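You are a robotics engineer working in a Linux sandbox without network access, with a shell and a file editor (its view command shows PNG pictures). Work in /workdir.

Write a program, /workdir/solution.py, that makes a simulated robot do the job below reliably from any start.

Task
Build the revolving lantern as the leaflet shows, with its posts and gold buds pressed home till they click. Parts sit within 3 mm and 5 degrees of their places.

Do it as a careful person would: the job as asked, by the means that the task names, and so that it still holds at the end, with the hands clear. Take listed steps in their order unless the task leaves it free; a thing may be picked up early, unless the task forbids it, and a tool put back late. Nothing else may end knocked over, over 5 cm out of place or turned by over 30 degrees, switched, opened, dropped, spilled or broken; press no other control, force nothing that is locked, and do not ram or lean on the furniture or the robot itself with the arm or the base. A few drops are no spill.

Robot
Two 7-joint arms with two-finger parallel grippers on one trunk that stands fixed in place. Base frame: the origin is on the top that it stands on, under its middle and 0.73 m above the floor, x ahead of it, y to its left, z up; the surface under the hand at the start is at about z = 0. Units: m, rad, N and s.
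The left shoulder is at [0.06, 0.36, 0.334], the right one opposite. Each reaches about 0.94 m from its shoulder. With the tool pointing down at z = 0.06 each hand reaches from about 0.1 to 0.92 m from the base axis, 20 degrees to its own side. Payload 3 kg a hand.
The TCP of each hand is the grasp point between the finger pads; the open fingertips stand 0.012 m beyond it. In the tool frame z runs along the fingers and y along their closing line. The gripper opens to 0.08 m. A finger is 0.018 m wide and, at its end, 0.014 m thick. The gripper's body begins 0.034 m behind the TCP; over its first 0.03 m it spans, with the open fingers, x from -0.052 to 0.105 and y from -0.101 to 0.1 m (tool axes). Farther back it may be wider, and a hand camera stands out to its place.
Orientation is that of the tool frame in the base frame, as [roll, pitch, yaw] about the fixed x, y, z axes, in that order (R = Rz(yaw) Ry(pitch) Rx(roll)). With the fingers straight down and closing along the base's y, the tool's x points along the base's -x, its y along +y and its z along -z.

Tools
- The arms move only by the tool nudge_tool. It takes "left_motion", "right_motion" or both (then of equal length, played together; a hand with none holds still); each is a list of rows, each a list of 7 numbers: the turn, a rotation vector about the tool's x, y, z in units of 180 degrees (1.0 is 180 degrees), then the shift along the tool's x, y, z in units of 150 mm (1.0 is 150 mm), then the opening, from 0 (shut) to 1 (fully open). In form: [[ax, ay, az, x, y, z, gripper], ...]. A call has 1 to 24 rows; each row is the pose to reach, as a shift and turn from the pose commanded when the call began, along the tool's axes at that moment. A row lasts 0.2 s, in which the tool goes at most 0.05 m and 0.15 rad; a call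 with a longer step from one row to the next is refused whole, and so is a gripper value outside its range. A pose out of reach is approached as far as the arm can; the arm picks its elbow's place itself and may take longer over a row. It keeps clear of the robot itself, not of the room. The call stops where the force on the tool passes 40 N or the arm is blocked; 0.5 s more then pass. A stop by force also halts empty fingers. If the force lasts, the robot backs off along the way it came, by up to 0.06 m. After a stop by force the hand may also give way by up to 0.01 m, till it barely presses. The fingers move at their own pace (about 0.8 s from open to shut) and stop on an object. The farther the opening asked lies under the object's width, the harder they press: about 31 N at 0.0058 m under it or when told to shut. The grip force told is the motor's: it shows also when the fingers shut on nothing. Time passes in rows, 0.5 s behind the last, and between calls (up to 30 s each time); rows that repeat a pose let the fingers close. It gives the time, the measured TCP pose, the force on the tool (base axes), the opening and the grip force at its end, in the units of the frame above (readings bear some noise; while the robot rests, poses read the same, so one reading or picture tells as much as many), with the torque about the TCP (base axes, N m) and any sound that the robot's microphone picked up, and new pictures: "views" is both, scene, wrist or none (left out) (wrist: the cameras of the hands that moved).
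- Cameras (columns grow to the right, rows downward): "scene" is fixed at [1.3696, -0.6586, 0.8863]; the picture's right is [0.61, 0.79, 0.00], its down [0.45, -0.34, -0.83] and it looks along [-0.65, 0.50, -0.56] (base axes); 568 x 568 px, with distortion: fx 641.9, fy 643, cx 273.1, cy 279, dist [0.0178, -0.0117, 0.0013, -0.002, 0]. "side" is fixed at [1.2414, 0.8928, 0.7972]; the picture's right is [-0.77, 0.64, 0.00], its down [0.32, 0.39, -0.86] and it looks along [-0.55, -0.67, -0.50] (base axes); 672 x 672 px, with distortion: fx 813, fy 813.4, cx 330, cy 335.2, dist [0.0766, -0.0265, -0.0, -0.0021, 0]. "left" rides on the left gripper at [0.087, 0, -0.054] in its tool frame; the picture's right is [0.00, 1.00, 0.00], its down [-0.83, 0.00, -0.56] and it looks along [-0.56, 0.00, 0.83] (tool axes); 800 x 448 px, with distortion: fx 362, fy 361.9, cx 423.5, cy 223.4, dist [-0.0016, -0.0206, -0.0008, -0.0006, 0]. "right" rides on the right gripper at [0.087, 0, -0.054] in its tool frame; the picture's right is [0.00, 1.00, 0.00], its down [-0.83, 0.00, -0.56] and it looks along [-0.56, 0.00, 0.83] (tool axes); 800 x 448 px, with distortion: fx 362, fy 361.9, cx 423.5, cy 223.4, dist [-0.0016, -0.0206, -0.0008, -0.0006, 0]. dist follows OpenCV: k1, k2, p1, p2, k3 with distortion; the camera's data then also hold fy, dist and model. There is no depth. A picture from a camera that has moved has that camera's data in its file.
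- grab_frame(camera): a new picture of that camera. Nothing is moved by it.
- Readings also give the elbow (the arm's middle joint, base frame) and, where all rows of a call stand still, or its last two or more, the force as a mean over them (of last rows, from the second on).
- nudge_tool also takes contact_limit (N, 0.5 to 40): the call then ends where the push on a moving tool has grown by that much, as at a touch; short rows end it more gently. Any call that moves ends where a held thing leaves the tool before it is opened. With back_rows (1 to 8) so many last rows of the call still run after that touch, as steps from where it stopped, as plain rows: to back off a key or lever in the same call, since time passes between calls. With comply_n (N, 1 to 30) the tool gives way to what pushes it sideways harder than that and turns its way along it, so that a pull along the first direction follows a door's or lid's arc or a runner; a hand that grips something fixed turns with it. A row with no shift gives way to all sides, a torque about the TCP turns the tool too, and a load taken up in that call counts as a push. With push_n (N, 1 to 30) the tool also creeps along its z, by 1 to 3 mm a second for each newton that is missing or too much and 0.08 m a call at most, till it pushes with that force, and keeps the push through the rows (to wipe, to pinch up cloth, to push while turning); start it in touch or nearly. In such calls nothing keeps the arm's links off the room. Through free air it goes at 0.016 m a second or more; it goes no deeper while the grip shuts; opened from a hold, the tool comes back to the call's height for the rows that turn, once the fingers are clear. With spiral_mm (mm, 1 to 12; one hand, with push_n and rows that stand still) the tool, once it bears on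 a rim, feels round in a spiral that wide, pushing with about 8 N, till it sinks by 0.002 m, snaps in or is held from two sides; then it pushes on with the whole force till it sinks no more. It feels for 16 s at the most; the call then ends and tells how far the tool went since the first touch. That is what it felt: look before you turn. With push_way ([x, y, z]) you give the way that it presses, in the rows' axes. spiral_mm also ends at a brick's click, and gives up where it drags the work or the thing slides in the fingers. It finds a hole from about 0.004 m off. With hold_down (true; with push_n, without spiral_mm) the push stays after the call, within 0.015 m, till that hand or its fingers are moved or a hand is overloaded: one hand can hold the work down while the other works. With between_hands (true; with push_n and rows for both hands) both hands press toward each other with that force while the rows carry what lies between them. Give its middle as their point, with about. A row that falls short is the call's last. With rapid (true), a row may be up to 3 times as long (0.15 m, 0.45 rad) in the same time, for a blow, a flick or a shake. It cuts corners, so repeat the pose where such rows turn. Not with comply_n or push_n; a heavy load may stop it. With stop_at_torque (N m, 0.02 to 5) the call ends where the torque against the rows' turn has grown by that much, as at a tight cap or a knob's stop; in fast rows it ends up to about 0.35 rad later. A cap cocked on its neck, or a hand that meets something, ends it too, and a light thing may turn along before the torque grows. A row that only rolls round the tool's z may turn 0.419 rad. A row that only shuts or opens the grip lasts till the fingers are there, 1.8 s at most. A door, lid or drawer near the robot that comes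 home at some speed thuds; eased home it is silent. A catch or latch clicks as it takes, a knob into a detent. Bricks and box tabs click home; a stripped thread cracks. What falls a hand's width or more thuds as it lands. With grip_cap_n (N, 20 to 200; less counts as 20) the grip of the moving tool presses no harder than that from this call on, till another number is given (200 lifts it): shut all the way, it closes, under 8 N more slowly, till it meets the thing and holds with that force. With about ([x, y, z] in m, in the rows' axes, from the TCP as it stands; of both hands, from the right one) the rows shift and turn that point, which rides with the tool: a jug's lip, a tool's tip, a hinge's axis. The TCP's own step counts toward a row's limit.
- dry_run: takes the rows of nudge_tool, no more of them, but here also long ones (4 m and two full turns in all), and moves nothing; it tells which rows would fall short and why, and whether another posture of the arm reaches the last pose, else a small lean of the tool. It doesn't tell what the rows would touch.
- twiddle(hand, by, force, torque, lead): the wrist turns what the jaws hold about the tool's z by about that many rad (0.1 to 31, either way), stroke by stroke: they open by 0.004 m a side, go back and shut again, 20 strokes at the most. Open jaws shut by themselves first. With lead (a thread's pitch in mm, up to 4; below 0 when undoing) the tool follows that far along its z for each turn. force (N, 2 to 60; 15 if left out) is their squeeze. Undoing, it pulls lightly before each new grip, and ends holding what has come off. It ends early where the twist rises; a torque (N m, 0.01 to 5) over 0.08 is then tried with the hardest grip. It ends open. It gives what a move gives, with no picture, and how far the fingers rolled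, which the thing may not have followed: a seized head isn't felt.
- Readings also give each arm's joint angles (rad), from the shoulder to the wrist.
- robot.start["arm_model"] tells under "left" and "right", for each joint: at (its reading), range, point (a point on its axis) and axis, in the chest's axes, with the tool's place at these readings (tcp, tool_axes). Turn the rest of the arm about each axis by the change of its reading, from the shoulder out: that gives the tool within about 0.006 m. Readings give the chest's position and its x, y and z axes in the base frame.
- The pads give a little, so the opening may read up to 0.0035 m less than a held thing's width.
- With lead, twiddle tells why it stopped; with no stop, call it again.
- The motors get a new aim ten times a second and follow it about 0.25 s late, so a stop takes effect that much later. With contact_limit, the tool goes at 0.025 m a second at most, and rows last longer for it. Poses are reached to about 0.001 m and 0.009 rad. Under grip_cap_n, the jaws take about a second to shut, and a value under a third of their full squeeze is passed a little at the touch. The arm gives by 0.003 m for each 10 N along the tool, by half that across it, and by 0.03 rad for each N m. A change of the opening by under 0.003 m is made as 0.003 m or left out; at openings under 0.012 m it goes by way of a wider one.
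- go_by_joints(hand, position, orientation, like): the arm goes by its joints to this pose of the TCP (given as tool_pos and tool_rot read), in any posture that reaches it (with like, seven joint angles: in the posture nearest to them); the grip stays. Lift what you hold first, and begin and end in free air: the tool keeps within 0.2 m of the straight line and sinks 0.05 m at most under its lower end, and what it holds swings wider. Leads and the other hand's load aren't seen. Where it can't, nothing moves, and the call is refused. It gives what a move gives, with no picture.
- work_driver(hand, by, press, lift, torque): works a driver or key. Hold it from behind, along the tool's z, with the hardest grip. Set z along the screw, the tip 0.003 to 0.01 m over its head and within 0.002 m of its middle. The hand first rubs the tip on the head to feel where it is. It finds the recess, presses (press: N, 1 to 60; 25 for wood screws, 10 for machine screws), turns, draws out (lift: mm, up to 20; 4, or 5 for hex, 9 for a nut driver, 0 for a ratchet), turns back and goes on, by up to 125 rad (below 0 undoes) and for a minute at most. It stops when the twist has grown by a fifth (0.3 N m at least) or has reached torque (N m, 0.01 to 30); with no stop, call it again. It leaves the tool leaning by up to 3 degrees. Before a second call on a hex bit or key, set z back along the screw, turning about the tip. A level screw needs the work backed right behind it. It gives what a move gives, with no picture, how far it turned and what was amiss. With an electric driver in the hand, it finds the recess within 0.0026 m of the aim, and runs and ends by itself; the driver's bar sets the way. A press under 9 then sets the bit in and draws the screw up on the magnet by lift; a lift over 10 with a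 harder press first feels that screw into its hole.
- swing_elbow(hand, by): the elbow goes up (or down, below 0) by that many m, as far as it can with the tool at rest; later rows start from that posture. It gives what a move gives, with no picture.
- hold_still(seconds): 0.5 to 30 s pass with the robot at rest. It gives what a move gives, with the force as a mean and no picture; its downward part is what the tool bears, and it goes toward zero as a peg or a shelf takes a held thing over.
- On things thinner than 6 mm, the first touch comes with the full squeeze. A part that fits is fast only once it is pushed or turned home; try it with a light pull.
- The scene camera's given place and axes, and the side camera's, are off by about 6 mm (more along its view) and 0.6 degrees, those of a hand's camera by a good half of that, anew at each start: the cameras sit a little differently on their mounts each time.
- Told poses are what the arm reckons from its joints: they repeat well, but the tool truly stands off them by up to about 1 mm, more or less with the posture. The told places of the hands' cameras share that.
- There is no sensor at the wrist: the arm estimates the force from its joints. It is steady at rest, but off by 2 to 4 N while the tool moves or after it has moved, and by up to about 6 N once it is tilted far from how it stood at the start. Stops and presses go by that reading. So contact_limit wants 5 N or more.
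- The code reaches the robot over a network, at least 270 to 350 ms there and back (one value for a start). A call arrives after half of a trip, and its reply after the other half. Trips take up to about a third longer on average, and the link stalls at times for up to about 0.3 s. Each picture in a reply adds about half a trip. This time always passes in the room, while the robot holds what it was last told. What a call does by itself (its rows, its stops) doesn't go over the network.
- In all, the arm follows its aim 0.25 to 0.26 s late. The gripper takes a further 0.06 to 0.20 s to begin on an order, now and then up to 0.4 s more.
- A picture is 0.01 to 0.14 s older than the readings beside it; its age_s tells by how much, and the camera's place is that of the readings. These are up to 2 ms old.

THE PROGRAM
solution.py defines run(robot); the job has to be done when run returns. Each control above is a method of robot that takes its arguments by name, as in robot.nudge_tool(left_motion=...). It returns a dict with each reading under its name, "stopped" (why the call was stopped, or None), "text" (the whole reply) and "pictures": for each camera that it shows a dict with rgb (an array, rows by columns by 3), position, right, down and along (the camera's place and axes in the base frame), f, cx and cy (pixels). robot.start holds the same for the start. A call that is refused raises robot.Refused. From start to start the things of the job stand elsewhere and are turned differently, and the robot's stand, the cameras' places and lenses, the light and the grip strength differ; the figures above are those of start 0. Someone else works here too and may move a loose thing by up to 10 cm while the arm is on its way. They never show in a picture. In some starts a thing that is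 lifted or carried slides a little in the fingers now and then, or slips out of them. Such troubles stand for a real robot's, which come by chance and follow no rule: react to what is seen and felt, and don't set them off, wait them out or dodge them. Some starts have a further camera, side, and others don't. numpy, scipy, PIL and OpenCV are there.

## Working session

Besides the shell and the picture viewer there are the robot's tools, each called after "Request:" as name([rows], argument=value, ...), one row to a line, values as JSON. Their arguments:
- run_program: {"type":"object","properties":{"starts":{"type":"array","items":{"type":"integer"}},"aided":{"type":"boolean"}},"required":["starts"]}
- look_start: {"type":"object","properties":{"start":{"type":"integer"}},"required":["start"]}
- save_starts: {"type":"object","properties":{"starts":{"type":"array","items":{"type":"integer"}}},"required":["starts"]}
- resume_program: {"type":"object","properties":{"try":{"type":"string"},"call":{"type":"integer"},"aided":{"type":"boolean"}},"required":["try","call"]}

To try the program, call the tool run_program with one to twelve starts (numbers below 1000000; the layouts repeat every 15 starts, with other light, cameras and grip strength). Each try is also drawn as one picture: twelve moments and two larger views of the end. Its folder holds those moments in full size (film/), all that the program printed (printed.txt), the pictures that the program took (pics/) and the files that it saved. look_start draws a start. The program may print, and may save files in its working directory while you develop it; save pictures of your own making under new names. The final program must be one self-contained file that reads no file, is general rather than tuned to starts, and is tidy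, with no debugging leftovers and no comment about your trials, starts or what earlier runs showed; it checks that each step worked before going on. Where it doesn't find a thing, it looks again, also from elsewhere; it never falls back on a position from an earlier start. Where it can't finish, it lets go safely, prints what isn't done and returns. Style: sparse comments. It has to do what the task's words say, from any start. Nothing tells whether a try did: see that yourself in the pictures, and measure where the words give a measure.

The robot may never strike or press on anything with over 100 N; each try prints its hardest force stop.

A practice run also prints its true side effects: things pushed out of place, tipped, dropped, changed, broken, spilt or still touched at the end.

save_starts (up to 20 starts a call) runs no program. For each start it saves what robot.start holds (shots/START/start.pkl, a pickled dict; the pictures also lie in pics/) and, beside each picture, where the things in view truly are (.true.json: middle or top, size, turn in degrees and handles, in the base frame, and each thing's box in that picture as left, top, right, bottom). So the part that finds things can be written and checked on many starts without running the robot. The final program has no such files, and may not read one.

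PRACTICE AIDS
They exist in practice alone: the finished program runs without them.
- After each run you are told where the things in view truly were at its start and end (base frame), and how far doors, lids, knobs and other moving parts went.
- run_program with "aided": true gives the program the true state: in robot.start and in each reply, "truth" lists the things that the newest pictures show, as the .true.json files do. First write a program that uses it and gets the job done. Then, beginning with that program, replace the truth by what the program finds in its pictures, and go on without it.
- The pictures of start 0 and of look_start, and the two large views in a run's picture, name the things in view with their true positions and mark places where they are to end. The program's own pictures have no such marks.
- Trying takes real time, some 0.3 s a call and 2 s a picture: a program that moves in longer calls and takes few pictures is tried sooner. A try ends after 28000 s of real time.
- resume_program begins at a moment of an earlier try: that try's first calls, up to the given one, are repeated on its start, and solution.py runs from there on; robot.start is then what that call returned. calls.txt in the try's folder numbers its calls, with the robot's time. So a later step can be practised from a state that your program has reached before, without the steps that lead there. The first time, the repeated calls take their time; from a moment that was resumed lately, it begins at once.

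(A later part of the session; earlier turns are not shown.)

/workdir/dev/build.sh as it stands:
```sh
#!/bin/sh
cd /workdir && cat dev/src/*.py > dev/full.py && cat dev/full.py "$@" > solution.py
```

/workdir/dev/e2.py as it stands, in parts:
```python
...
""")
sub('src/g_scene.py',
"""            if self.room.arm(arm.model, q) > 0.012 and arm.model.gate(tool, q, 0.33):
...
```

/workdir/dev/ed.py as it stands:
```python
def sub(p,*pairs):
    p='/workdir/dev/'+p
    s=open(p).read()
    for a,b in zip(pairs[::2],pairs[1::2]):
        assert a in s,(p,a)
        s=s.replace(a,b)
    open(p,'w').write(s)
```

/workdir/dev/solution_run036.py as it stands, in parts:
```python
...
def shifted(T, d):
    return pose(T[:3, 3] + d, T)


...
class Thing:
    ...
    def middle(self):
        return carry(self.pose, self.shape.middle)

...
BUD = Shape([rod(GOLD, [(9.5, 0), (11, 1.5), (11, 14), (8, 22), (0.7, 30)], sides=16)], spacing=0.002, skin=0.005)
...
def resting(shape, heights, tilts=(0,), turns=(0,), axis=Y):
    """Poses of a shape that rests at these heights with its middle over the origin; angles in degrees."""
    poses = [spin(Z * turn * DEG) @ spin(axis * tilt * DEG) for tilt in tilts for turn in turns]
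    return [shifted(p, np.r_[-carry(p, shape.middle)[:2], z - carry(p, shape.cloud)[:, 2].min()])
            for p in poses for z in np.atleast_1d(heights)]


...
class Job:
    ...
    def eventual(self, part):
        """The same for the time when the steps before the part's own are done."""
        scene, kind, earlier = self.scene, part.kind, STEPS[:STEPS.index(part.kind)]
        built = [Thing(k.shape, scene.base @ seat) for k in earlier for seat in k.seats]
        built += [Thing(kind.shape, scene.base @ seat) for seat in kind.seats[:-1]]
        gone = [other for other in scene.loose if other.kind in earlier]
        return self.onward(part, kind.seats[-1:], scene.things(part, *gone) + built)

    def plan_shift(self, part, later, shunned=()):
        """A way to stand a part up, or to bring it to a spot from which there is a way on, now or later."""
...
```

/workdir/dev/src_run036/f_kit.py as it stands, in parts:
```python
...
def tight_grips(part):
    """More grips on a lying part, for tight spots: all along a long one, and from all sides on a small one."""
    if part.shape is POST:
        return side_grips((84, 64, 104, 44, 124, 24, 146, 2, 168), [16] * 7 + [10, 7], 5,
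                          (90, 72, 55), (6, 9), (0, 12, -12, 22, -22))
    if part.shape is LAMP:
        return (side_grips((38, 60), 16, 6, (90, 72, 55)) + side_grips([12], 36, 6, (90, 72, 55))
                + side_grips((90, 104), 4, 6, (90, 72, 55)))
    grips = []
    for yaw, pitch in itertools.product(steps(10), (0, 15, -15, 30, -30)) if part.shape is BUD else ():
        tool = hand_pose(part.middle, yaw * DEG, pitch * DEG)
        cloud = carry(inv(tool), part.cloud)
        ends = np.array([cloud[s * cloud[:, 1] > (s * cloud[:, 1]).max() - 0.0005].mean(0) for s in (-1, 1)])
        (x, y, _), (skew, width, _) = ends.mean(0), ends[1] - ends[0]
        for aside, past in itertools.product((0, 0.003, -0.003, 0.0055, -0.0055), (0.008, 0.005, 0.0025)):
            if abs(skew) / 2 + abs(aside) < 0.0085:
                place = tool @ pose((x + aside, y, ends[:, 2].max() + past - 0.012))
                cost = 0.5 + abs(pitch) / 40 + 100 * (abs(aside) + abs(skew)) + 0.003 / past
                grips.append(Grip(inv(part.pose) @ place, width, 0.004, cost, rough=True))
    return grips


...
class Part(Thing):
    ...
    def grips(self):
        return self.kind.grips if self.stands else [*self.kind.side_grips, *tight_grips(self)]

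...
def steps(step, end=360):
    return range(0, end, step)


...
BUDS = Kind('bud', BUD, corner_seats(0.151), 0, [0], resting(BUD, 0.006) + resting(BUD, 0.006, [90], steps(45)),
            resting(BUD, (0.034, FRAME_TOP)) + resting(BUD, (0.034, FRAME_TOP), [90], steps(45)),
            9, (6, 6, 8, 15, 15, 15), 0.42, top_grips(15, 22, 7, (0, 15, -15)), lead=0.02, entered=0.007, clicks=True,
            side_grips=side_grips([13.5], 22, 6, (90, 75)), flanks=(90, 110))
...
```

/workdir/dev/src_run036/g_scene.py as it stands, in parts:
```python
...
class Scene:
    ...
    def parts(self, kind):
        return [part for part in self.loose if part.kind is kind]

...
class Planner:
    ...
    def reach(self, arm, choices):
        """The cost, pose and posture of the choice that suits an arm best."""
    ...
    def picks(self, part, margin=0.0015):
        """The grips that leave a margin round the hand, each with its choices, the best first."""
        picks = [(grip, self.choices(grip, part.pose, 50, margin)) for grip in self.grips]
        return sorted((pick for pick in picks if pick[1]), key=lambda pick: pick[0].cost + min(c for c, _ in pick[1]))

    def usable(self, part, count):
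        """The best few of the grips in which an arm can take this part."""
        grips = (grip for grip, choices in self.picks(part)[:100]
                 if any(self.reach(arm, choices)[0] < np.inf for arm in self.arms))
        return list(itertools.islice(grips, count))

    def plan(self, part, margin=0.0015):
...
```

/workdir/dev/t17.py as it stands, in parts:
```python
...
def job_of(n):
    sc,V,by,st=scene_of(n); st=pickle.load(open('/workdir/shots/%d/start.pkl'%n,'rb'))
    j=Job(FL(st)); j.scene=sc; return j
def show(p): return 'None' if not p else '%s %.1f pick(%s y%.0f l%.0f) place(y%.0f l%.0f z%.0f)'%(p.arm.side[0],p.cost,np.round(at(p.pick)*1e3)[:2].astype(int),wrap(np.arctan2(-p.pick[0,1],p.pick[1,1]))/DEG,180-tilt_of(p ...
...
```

```bash
cd /workdir/dev; cat > e1.py <<'EOF'
from ed import sub
sub('src/f_kit.py', "itertools.product(steps(10), (0, 15, -15, 30, -30)) if", "itertools.product(steps(10), (0, 15, -15, 30, -30, 45, -45)) if")
sub('src/g_scene.py', """        grips = (grip for grip, choices in self.picks(part)[:100]
                 if any(self.reach(arm, choices)[0] < np.inf for arm in self.arms))
        return list(itertools.islice(grips, count))
""", """        grips, hopeless = [], np.zeros((1, 4, 4))
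        for grip, choices in self.picks(part):
            if len(grips) < count and np.abs(hopeless - grip.pose).max((1, 2)).min() > 0.012:
                if any(self.reach(arm, choices)[0] < np.inf for arm in self.arms):
                    grips.append(grip)
                else:
                    hopeless = np.r_[hopeless, [grip.pose]]
        return grips
""")
EOF
python3 e1.py; ./build.sh; cat > t69.py <<'EOF'
from t17 import *
j=job_of(13); sc=j.scene
part=min(sc.parts(BUDS),key=lambda p:p.middle[0])
rng=np.random.default_rng(int(sys.argv[1]))
cases=[((0.23,0.376),-97)] if sys.argv[1]=='0' else []
while len(cases)<8:
    a=rng.uniform(0,2*np.pi); p=np.array([.294,.304])+rng.uniform(.05,.1)*np.array([np.cos(a),np.sin(a)])
    if p[0]<.3: cases.append((tuple(p.round(3)),int(rng.uniform(0,360))))
for pos,yaw in cases:
    part.pose=shifted(resting(BUD,0.,[90],[yaw+90])[0],np.r_[pos,0]); t0=time.time()
    print(np.array(pos),yaw,show(j.plan_shift(part,j.eventual(part))),'%.0f s'%(time.time()-t0),flush=True)
EOF
(timeout 560 python3 t69.py 1 > /tmp/a.txt 2>&1 &); timeout 560 python3 t69.py 0; sleep 10; cat /tmp/a.txt
```

```text
[0.23 0.38] -97 l 17.3 pick([220 377] y-10 l45) place(y87 l45 z28) 12 s
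[0.25 0.26] 14 None 5 s
[0.28 0.23] 336 None 6 s
[0.29 0.25] 310 None 5 s
[0.23 0.29] 152 l 20.4 pick([232 291] y40 l45) place(y-112 l45 z30) 11 s
[0.26 0.23] 221 None 5 s
[0.22 0.37] 353 l 21.2 pick([218 371] y-20 l45) place(y-58 l45 z29) 12 s
[0.26 0.23] 247 None 5 s
[0.2 0.3] 51 None 6 s
[0.21 0.35] 147 l 19.5 pick([215 350] y30 l45) place(y-117 l45 z28) 11 s
[0.24 0.29] 271 None 8 s
[0.23 0.29] 283 l 18.4 pick([220 285] y30 l45) place(y107 l45 z28) 12 s
[0.27 0.37] 48 l 18.5 pick([274 370] y0 l30) place(y-48 l30 z30) 17 s
[0.24 0.34] 94 None 8 s
[0.29 0.24] 174 None 5 s
[0.28 0.23] 99 None 5 s
```

```bash
cd /workdir/dev; ./build.sh dev/dbg.py; (nohup python3 t17.py 0 1 2 3 4 5 6 > /tmp/a.txt 2>&1 &); (nohup python3 t17.py 7 8 9 10 11 12 13 14 > /tmp/b.txt 2>&1 &)
```

```text
(no output)
```

Request:
run_program(starts=[1168,1163,1183], aided=true)

```text
start 1168: the program ran to its end; ended at 1092 s after 492 calls; force stops 0; side effects: none; picture: runs/037_start1168/film.png
truly, at the start (base frame, m): pivot lamp middle [0.6, -0.12, 0.068], turned -48.0 degrees; fish drum middle [0.434, 0.216, 0.065], turned 89.0 degrees; yellow screen middle [0.41, -0.317, 0.086], turned -180.0 degrees; yellow screen middle [0.41, -0.207, 0.086], turned -180.0 degrees; pink screen middle [0.41, -0.262, 0.086], turned -180.0 degrees; pink screen middle [0.41, -0.152, 0.086], turned -180.0 degrees; lantern top frame middle [0.601, 0.397, 0.029], turned -176.0 degrees; lantern post middle [0.55, -0.32, 0.102], turned 90.0 degrees; lantern post middle [0.55, -0.265, 0.102], turned 90.0 degrees; lantern post middle [0.55, -0.21, 0.102], turned 90.0 degrees; lantern post middle [0.55, -0.155, 0.102], turned 90.0 degrees; gold bud middle [0.446, 0.353,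 0.023], turned -39.0 degrees; gold bud middle [0.614, -0.049, 0.023], turned -2.0 degrees; gold bud middle [0.622, 0.21, 0.023], turned 21.0 degrees; gold bud middle [0.294, 0.304, 0.011], turned -82.0 degrees; lantern base middle [0.475, 0.055, 0.03], turned 90.0 degrees
truly, at the end (base frame, m): pivot lamp middle [0.475, 0.056, 0.096], turned -24.0 degrees; fish drum middle [0.476, 0.055, 0.123], turned 59.0 degrees; yellow screen middle [0.544, 0.055, 0.11], turned 90.0 degrees; yellow screen middle [0.407, 0.055, 0.11], turned -90.0 degrees; pink screen middle [0.475, 0.123, 0.11], turned -180.0 degrees; pink screen middle [0.475, -0.013, 0.11], turned 180.0 degrees; lantern top frame middle [0.475, 0.056, 0.199], turned -90.0 degrees; lantern post middle [0.543, -0.013, 0.114], turned 91.0 degrees; lantern post middle [0.407, -0.013, 0.114], turned 90.0 degrees; lantern post middle [0.543, 0.123, 0.114], turned 90.0 degrees; lantern post middle [0.407, 0.123, 0.114], turned 180.0 degrees; gold bud middle [0.407, 0.123, 0.206], turned 74.0 degrees; gold bud middle [0.543, -0.013, 0.206], turned -120.0 degrees; gold bud middle [0.543, 0.123, 0.206], turned 106.0 degrees; gold bud middle [0.407, -0.013, 0.206], turned -73.0 degrees; lime middle [0.42, -0.63, 0.111], turned 100.0 degrees
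The lantern is built.

start 1163: the program ran to its end; ended at 1206 s after 532 calls; force stops 0; side effects: none; picture: runs/037_start1163/film.png
truly, at the start (base frame, m): pivot lamp middle [0.617, -0.206, 0.068], turned 68.0 degrees; fish drum middle [0.653, 0.204, 0.062], turned 163.0 degrees; yellow screen middle [0.41, -0.417, 0.086], turned -180.0 degrees; yellow screen middle [0.41, -0.307, 0.086], turned -180.0 degrees; pink screen middle [0.41, -0.362, 0.086], turned -180.0 degrees; pink screen middle [0.41, -0.252, 0.086], turned -180.0 degrees; lantern top frame middle [0.436, 0.321, 0.029], turned -97.0 degrees; lantern post middle [0.55, -0.42, 0.102], turned 90.0 degrees; lantern post middle [0.55, -0.365, 0.102], turned 90.0 degrees; lantern post middle [0.55, -0.31, 0.102], turned 90.0 degrees; lantern post middle [0.55, -0.255, 0.102], turned 90.0 degrees; gold bud middle [0.499, 0.118, 0.023], turned -120.0 degrees; gold bud middle [0.658, 0.009, 0.01], turned 5.0 degrees; gold bud middle [0.446, 0.129, 0.023], turned 85.0 degrees; gold bud middle [0.342, 0.141, 0.023], turned -23.0 degrees; lantern base middle [0.475, -0.045, 0.03], turned 90.0 degrees
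truly, at the end (base frame, m): pivot lamp middle [0.475, -0.046, 0.096], turned 68.0 degrees; fish drum middle [0.476, -0.046, 0.123], turned -122.0 degrees; yellow screen middle [0.543, -0.045, 0.11], turned -89.0 degrees; yellow screen middle [0.407, -0.046, 0.11], turned 91.0 degrees; pink screen middle [0.475, 0.023, 0.11], turned -179.0 degrees; pink screen middle [0.477, -0.113, 0.11], turned -179.0 degrees; lantern top frame middle [0.476, -0.046, 0.199], turned -89.0 degrees; lantern post middle [0.544, -0.113, 0.114], turned -179.0 degrees; lantern post middle [0.408, -0.114, 0.114], turned 91.0 degrees; lantern post middle [0.542, 0.023, 0.114], turned 91.0 degrees; lantern post middle [0.406, 0.022, 0.114], turned 91.0 degrees; gold bud middle [0.542, 0.023, 0.206], turned 107.0 degrees; gold bud middle [0.544, -0.113, 0.206], turned 19.0 degrees; gold bud middle [0.406, 0.022, 0.206], turned 74.0 degrees; gold bud middle [0.408, -0.114, 0.206], turned -73.0 degrees; lime middle [0.42, -0.73, 0.111], turned 100.0 degrees
Trying again: the pink screen has slipped out.
The lantern is built.

start 1183: the program ran to its end; ended at 1147 s after 517 calls; force stops 0; side effects: none; picture: runs/037_start1183/film.png
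truly, at the start (base frame, m): pivot lamp middle [0.6, -0.12, 0.068], turned -48.0 degrees; fish drum middle [0.434, 0.216, 0.065], turned 88.0 degrees; yellow screen middle [0.41, -0.317, 0.086], turned -180.0 degrees; yellow screen middle [0.41, -0.207, 0.086], turned -180.0 degrees; pink screen middle [0.41, -0.262, 0.086], turned -180.0 degrees; pink screen middle [0.41, -0.152, 0.086], turned -180.0 degrees; lantern top frame middle [0.601, 0.397, 0.029], turned -176.0 degrees; lantern post middle [0.55, -0.32, 0.102], turned 90.0 degrees; lantern post middle [0.55, -0.265, 0.102], turned 90.0 degrees; lantern post middle [0.55, -0.21, 0.102], turned 90.0 degrees; lantern post middle [0.55, -0.155, 0.102], turned 90.0 degrees; gold bud middle [0.447, 0.353, 0.023], turned -39.0 degrees; gold bud middle [0.614, -0.049, 0.023], turned -2.0 degrees; gold bud middle [0.622, 0.21, 0.023], turned 21.0 degrees; gold bud middle [0.295, 0.304, 0.011], turned -82.0 degrees; lantern base middle [0.475, 0.055, 0.03], turned 90.0 degrees
truly, at the end (base frame, m): pivot lamp middle [0.475, 0.055, 0.096], turned -23.0 degrees; fish drum middle [0.475, 0.055, 0.123], turned 43.0 degrees; yellow screen middle [0.543, 0.054, 0.11], turned 90.0 degrees; yellow screen middle [0.407, 0.054, 0.11], turned -90.0 degrees; pink screen middle [0.476, 0.122, 0.11], turned 180.0 degrees; pink screen middle [0.475, -0.014, 0.11], turned 180.0 degrees; lantern top frame middle [0.475, 0.054, 0.199], turned -90.0 degrees; lantern post middle [0.543, -0.014, 0.114], turned 90.0 degrees; lantern post middle [0.407, -0.013, 0.114], turned 90.0 degrees; lantern post middle [0.543, 0.122, 0.114], turned 90.0 degrees; lantern post middle [0.407, 0.123, 0.114], turned 180.0 degrees; gold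 bud middle [0.543, 0.122, 0.206], turned 74.0 degrees; gold bud middle [0.407, -0.013, 0.206], turned -107.0 degrees; gold bud middle [0.407, 0.123, 0.206], turned 106.0 degrees; gold bud middle [0.543, -0.014, 0.206], turned -16.0 degrees; lime middle [0.42, -0.63, 0.111], turned 100.0 degrees
Trying again: the bud is not where it was.
Trying again: there is no room round the bud.
The lantern is built.
```

```bash
cd /workdir; cat /tmp/a.txt /tmp/b.txt | grep -E "==|FAIL|shift|  t " | sed 's/pick([^y]*//; s/ place.*//' | tr '\n' ';' | sed 's/==/\n/g; s/  */ /g'; echo; grep -E "^.{18}(shift|insert bud|search|  !)" runs/037_start1183/log.txt | cut -c1-170; grep -E "^.{18}(shift)" runs/037_start1168/log.txt | cut -c1-170; sed -n '60,135p' runs/036_start1168/calls.txt | awk '{printf "%s:%s:%s ", $1,$2,substr($4,1,1)}'
```

```text
 layout 0; shift bud l 11.1 y-90 l0); shift bud l 9.8 y-164 l0); shift bud l 12.4 y0 l0); t 81.5;
 layout 1; shift bud l 10.7 y0 l0); shift bud l 22.0 y0 l15); t 124.2;
 layout 2; shift bud l 9.7 y-85 l0); shift bud l 16.2 y0 l15); shift bud l 12.8 y-180 l15); shift bud l 11.1 y-103 l0); shift bud l 6.9 y90 l0); shift bud l 7.1 y-90 l0); t 190.2;
 layout 3; shift lamp r 13.1 y-92 l15); shift lamp r 8.9 y-45 l6); shift bud l 11.3 y-30 l0); shift bud l 10.0 y-154 l0); shift bud l 7.8 y-139 l0); t 154.3;
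 layout 4; shift lamp r 10.4 y-102 l10); shift lamp r 6.0 y-45 l10); shift bud l 14.1 y-110 l15); shift bud l 15.0 y0 l0); shift bud l 7.3 y-180 l0); shift bud l 6.9 y-45 l8); t 104.4;
 layout 5; shift bud l 11.2 y177 l0); shift bud l 14.2 y170 l15); shift bud l 9.2 y-44 l0); t 68.5;
 layout 6; shift bud l 13.5 y150 l15); shift bud l 13.0 y-180 l15); shift bud l 13.3 y20 l15); t 102.8;
 layout 7; shift bud l 11.3 y-10 l0); shift bud l 7.0 y-45 l0); shift bud l 7.1 y28 l0); t 49.0;
 layout 8; shift bud l 9.7 y150 l0); shift bud l 9.8 y176 l0); shift bud l 12.2 y-180 l0); shift bud l 12.7 y-180 l0); shift bud l 7.0 y45 l0); t 161.2;
 layout 9; shift bud l 11.0 y10 l0); shift bud r 12.7 y-10 l15); t 87.1;
 layout 10; shift bud l 11.2 y160 l0); shift bud l 11.6 y-170 l0); shift bud l 7.3 y-45 l20); shift bud l 7.9 y-61 l0); t 180.3;
 layout 11; shift bud l 13.9 y-180 l0); shift bud l 10.6 y-40 l0); shift bud l 8.4 y-45 l0); t 96.8;
 layout 12; shift bud l 12.5 y-120 l0); shift bud l 10.6 y79 l0); t 87.5;
 layout 13; shift bud l 19.5 y-10 l30); shift bud l 13.4 y-130 l0); shift bud l 11.3 y0 l0); t 116.8;
 layout 14; shift bud l 7.4 y-180 l0); shift bud l 9.3 y177 l0); t 45.9;
  44   73.3  45.9 shift bud left cost 14.3 pick([612.7 -48.1  29.1] y-93 l0) place([430.4 453.6  29.1] y90 l0)
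  64  142.1  61.4 shift bud left cost 18.6 pick([293.  307.   18.4] y-10 l30) place([471.  418.9  30.4] y-41 l30)
  71  169.5  61.8   ! track_part the bud is not where it was
  71  169.5  61.8   ! shift the bud is not where it was
  71  169.5  61.8 search ['bud']
  79  183.9  62.0   ! cross the left arm has no clear way
  85  195.8  84.1 shift bud left cost 11.2 pick([617.4 207.3  27. ] y-180 l0) place([547.2 251.8  27. ] y-156 l0)
 101  249.2 107.4 shift bud left cost 20.8 pick([256.4 360.9  18.3] y70 l45) place([416.4 555.2  18.3] y22 l45)
 108  286.9 107.8   ! shift there is no room round the bud
 108  286.9 128.0 shift bud left cost 21.9 pick([256.  361.5  17.6] y70 l45) place([396.1 554.8  17.6] y20 l45)
 392  896.2 180.4 insert bud left cost 7.8 pick([549.7 254.8  28.9] y-45 l15) place([406.7 127.8 205.1] y90 l75)
 416  945.7 185.3 insert bud left cost 6.6 pick([447.4 353.9  26.6] y53 l0) place([542.6 125.8 204. ] y90 l90)
 443  997.0 190.7 insert bud left cost 7.0 pick([430.1 453.8  26.6] y-90 l0) place([406.8 -17.3 204.4] y-90 l90)
 468 1047.3 196.9 shift bud left cost 7.2 pick([390.4 556.   16.2] y-90 l20) place([474.7 126.8 202.2] y90 l90)
 489 1092.9 198.7 insert bud left cost 5.1 pick([474.6 120.2 205. ] y-90 l0) place([542.8 -13.2 204.8] y-90 l0)
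  44   78.8  43.1 shift bud left cost 14.2 pick([613.7 -48.2  29.1] y-92 l0) place([430.2 453.2  29.1] y90 l0)
  64  148.8  60.0 shift bud left cost 18.5 pick([293.3 306.8  18.4] y-10 l30) place([470.9 418.6  30.4] y-41 l30)
  83  202.4  86.2 shift bud left cost 12.4 pick([622.7 207.8  30.1] y-68 l5) place([608.9 273.3  30.1] y-135 l5)
60:139.4:n 61:140.5:n 62:145.5:n 63:146.7:n 64:148.6:n 65:165.2:n 66:166.9:n 67:170.2:g 68:172.3:n 69:173.3:n 70:175.9:n 71:177.0:n 72:179.0:n 73:180.5:n 74:183.4:g 75:185.5:n 76:186.5:n 77:188.2:n 78:191.0:g 79:192.1:n 80:195.4:g 81:197.3:n 82:198.5:n 83:200.2:n 84:203.2:g 85:204.3:n 86:223.5:n 87:226.5:g 88:228.1:n 89:229.1:n 90:231.7:n 91:232.8:n 92:234.6:n 93:237.0:n 94:238.3:n 95:240.7:n 96:241.9:n 97:244.6:n 98:245.7:n 99:250.8:n 100:252.1:n 101:253.9:n 102:280.4:n 103:284.0:g 104:285.1:n 105:287.6:n 106:288.7:n 107:290.5:n 108:292.9:n 109:294.3:n 110:296.7:n 111:297.9:n 112:299.7:n 113:301.5:g 114:302.6:n 115:305.1:g 116:306.6:n 117:307.6:n 118:309.9:n 119:311.1:n 120:315.0:n 121:317.3:n 122:318.8:n 123:320.2:n 124:322.1:n 125:324.3:n 126:327.3:g 127:329.5:g 128:333.0:g 129:334.1:n 130:336.6:n 131:337.7:n 132:339.4:n 133:341.9:n 134:343.4:n 135:345.8:n 
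```

Request:
save_starts(starts=[1168])

```text
shots/1168: start.pkl, pics/000_scene.true.json, pics/000_right.true.json, pics/000_left.true.json, pics/000_side.true.json
```

```bash
cd /workdir; dev/build.sh; cp -r dev/src dev/src_run038; grep -nE '^.{121,}$|pickle|open\(|truth|_LOG' solution.py; python3 -c "import solution; print('ok')"; rm -rf __pycache__
```

```text
ok
```

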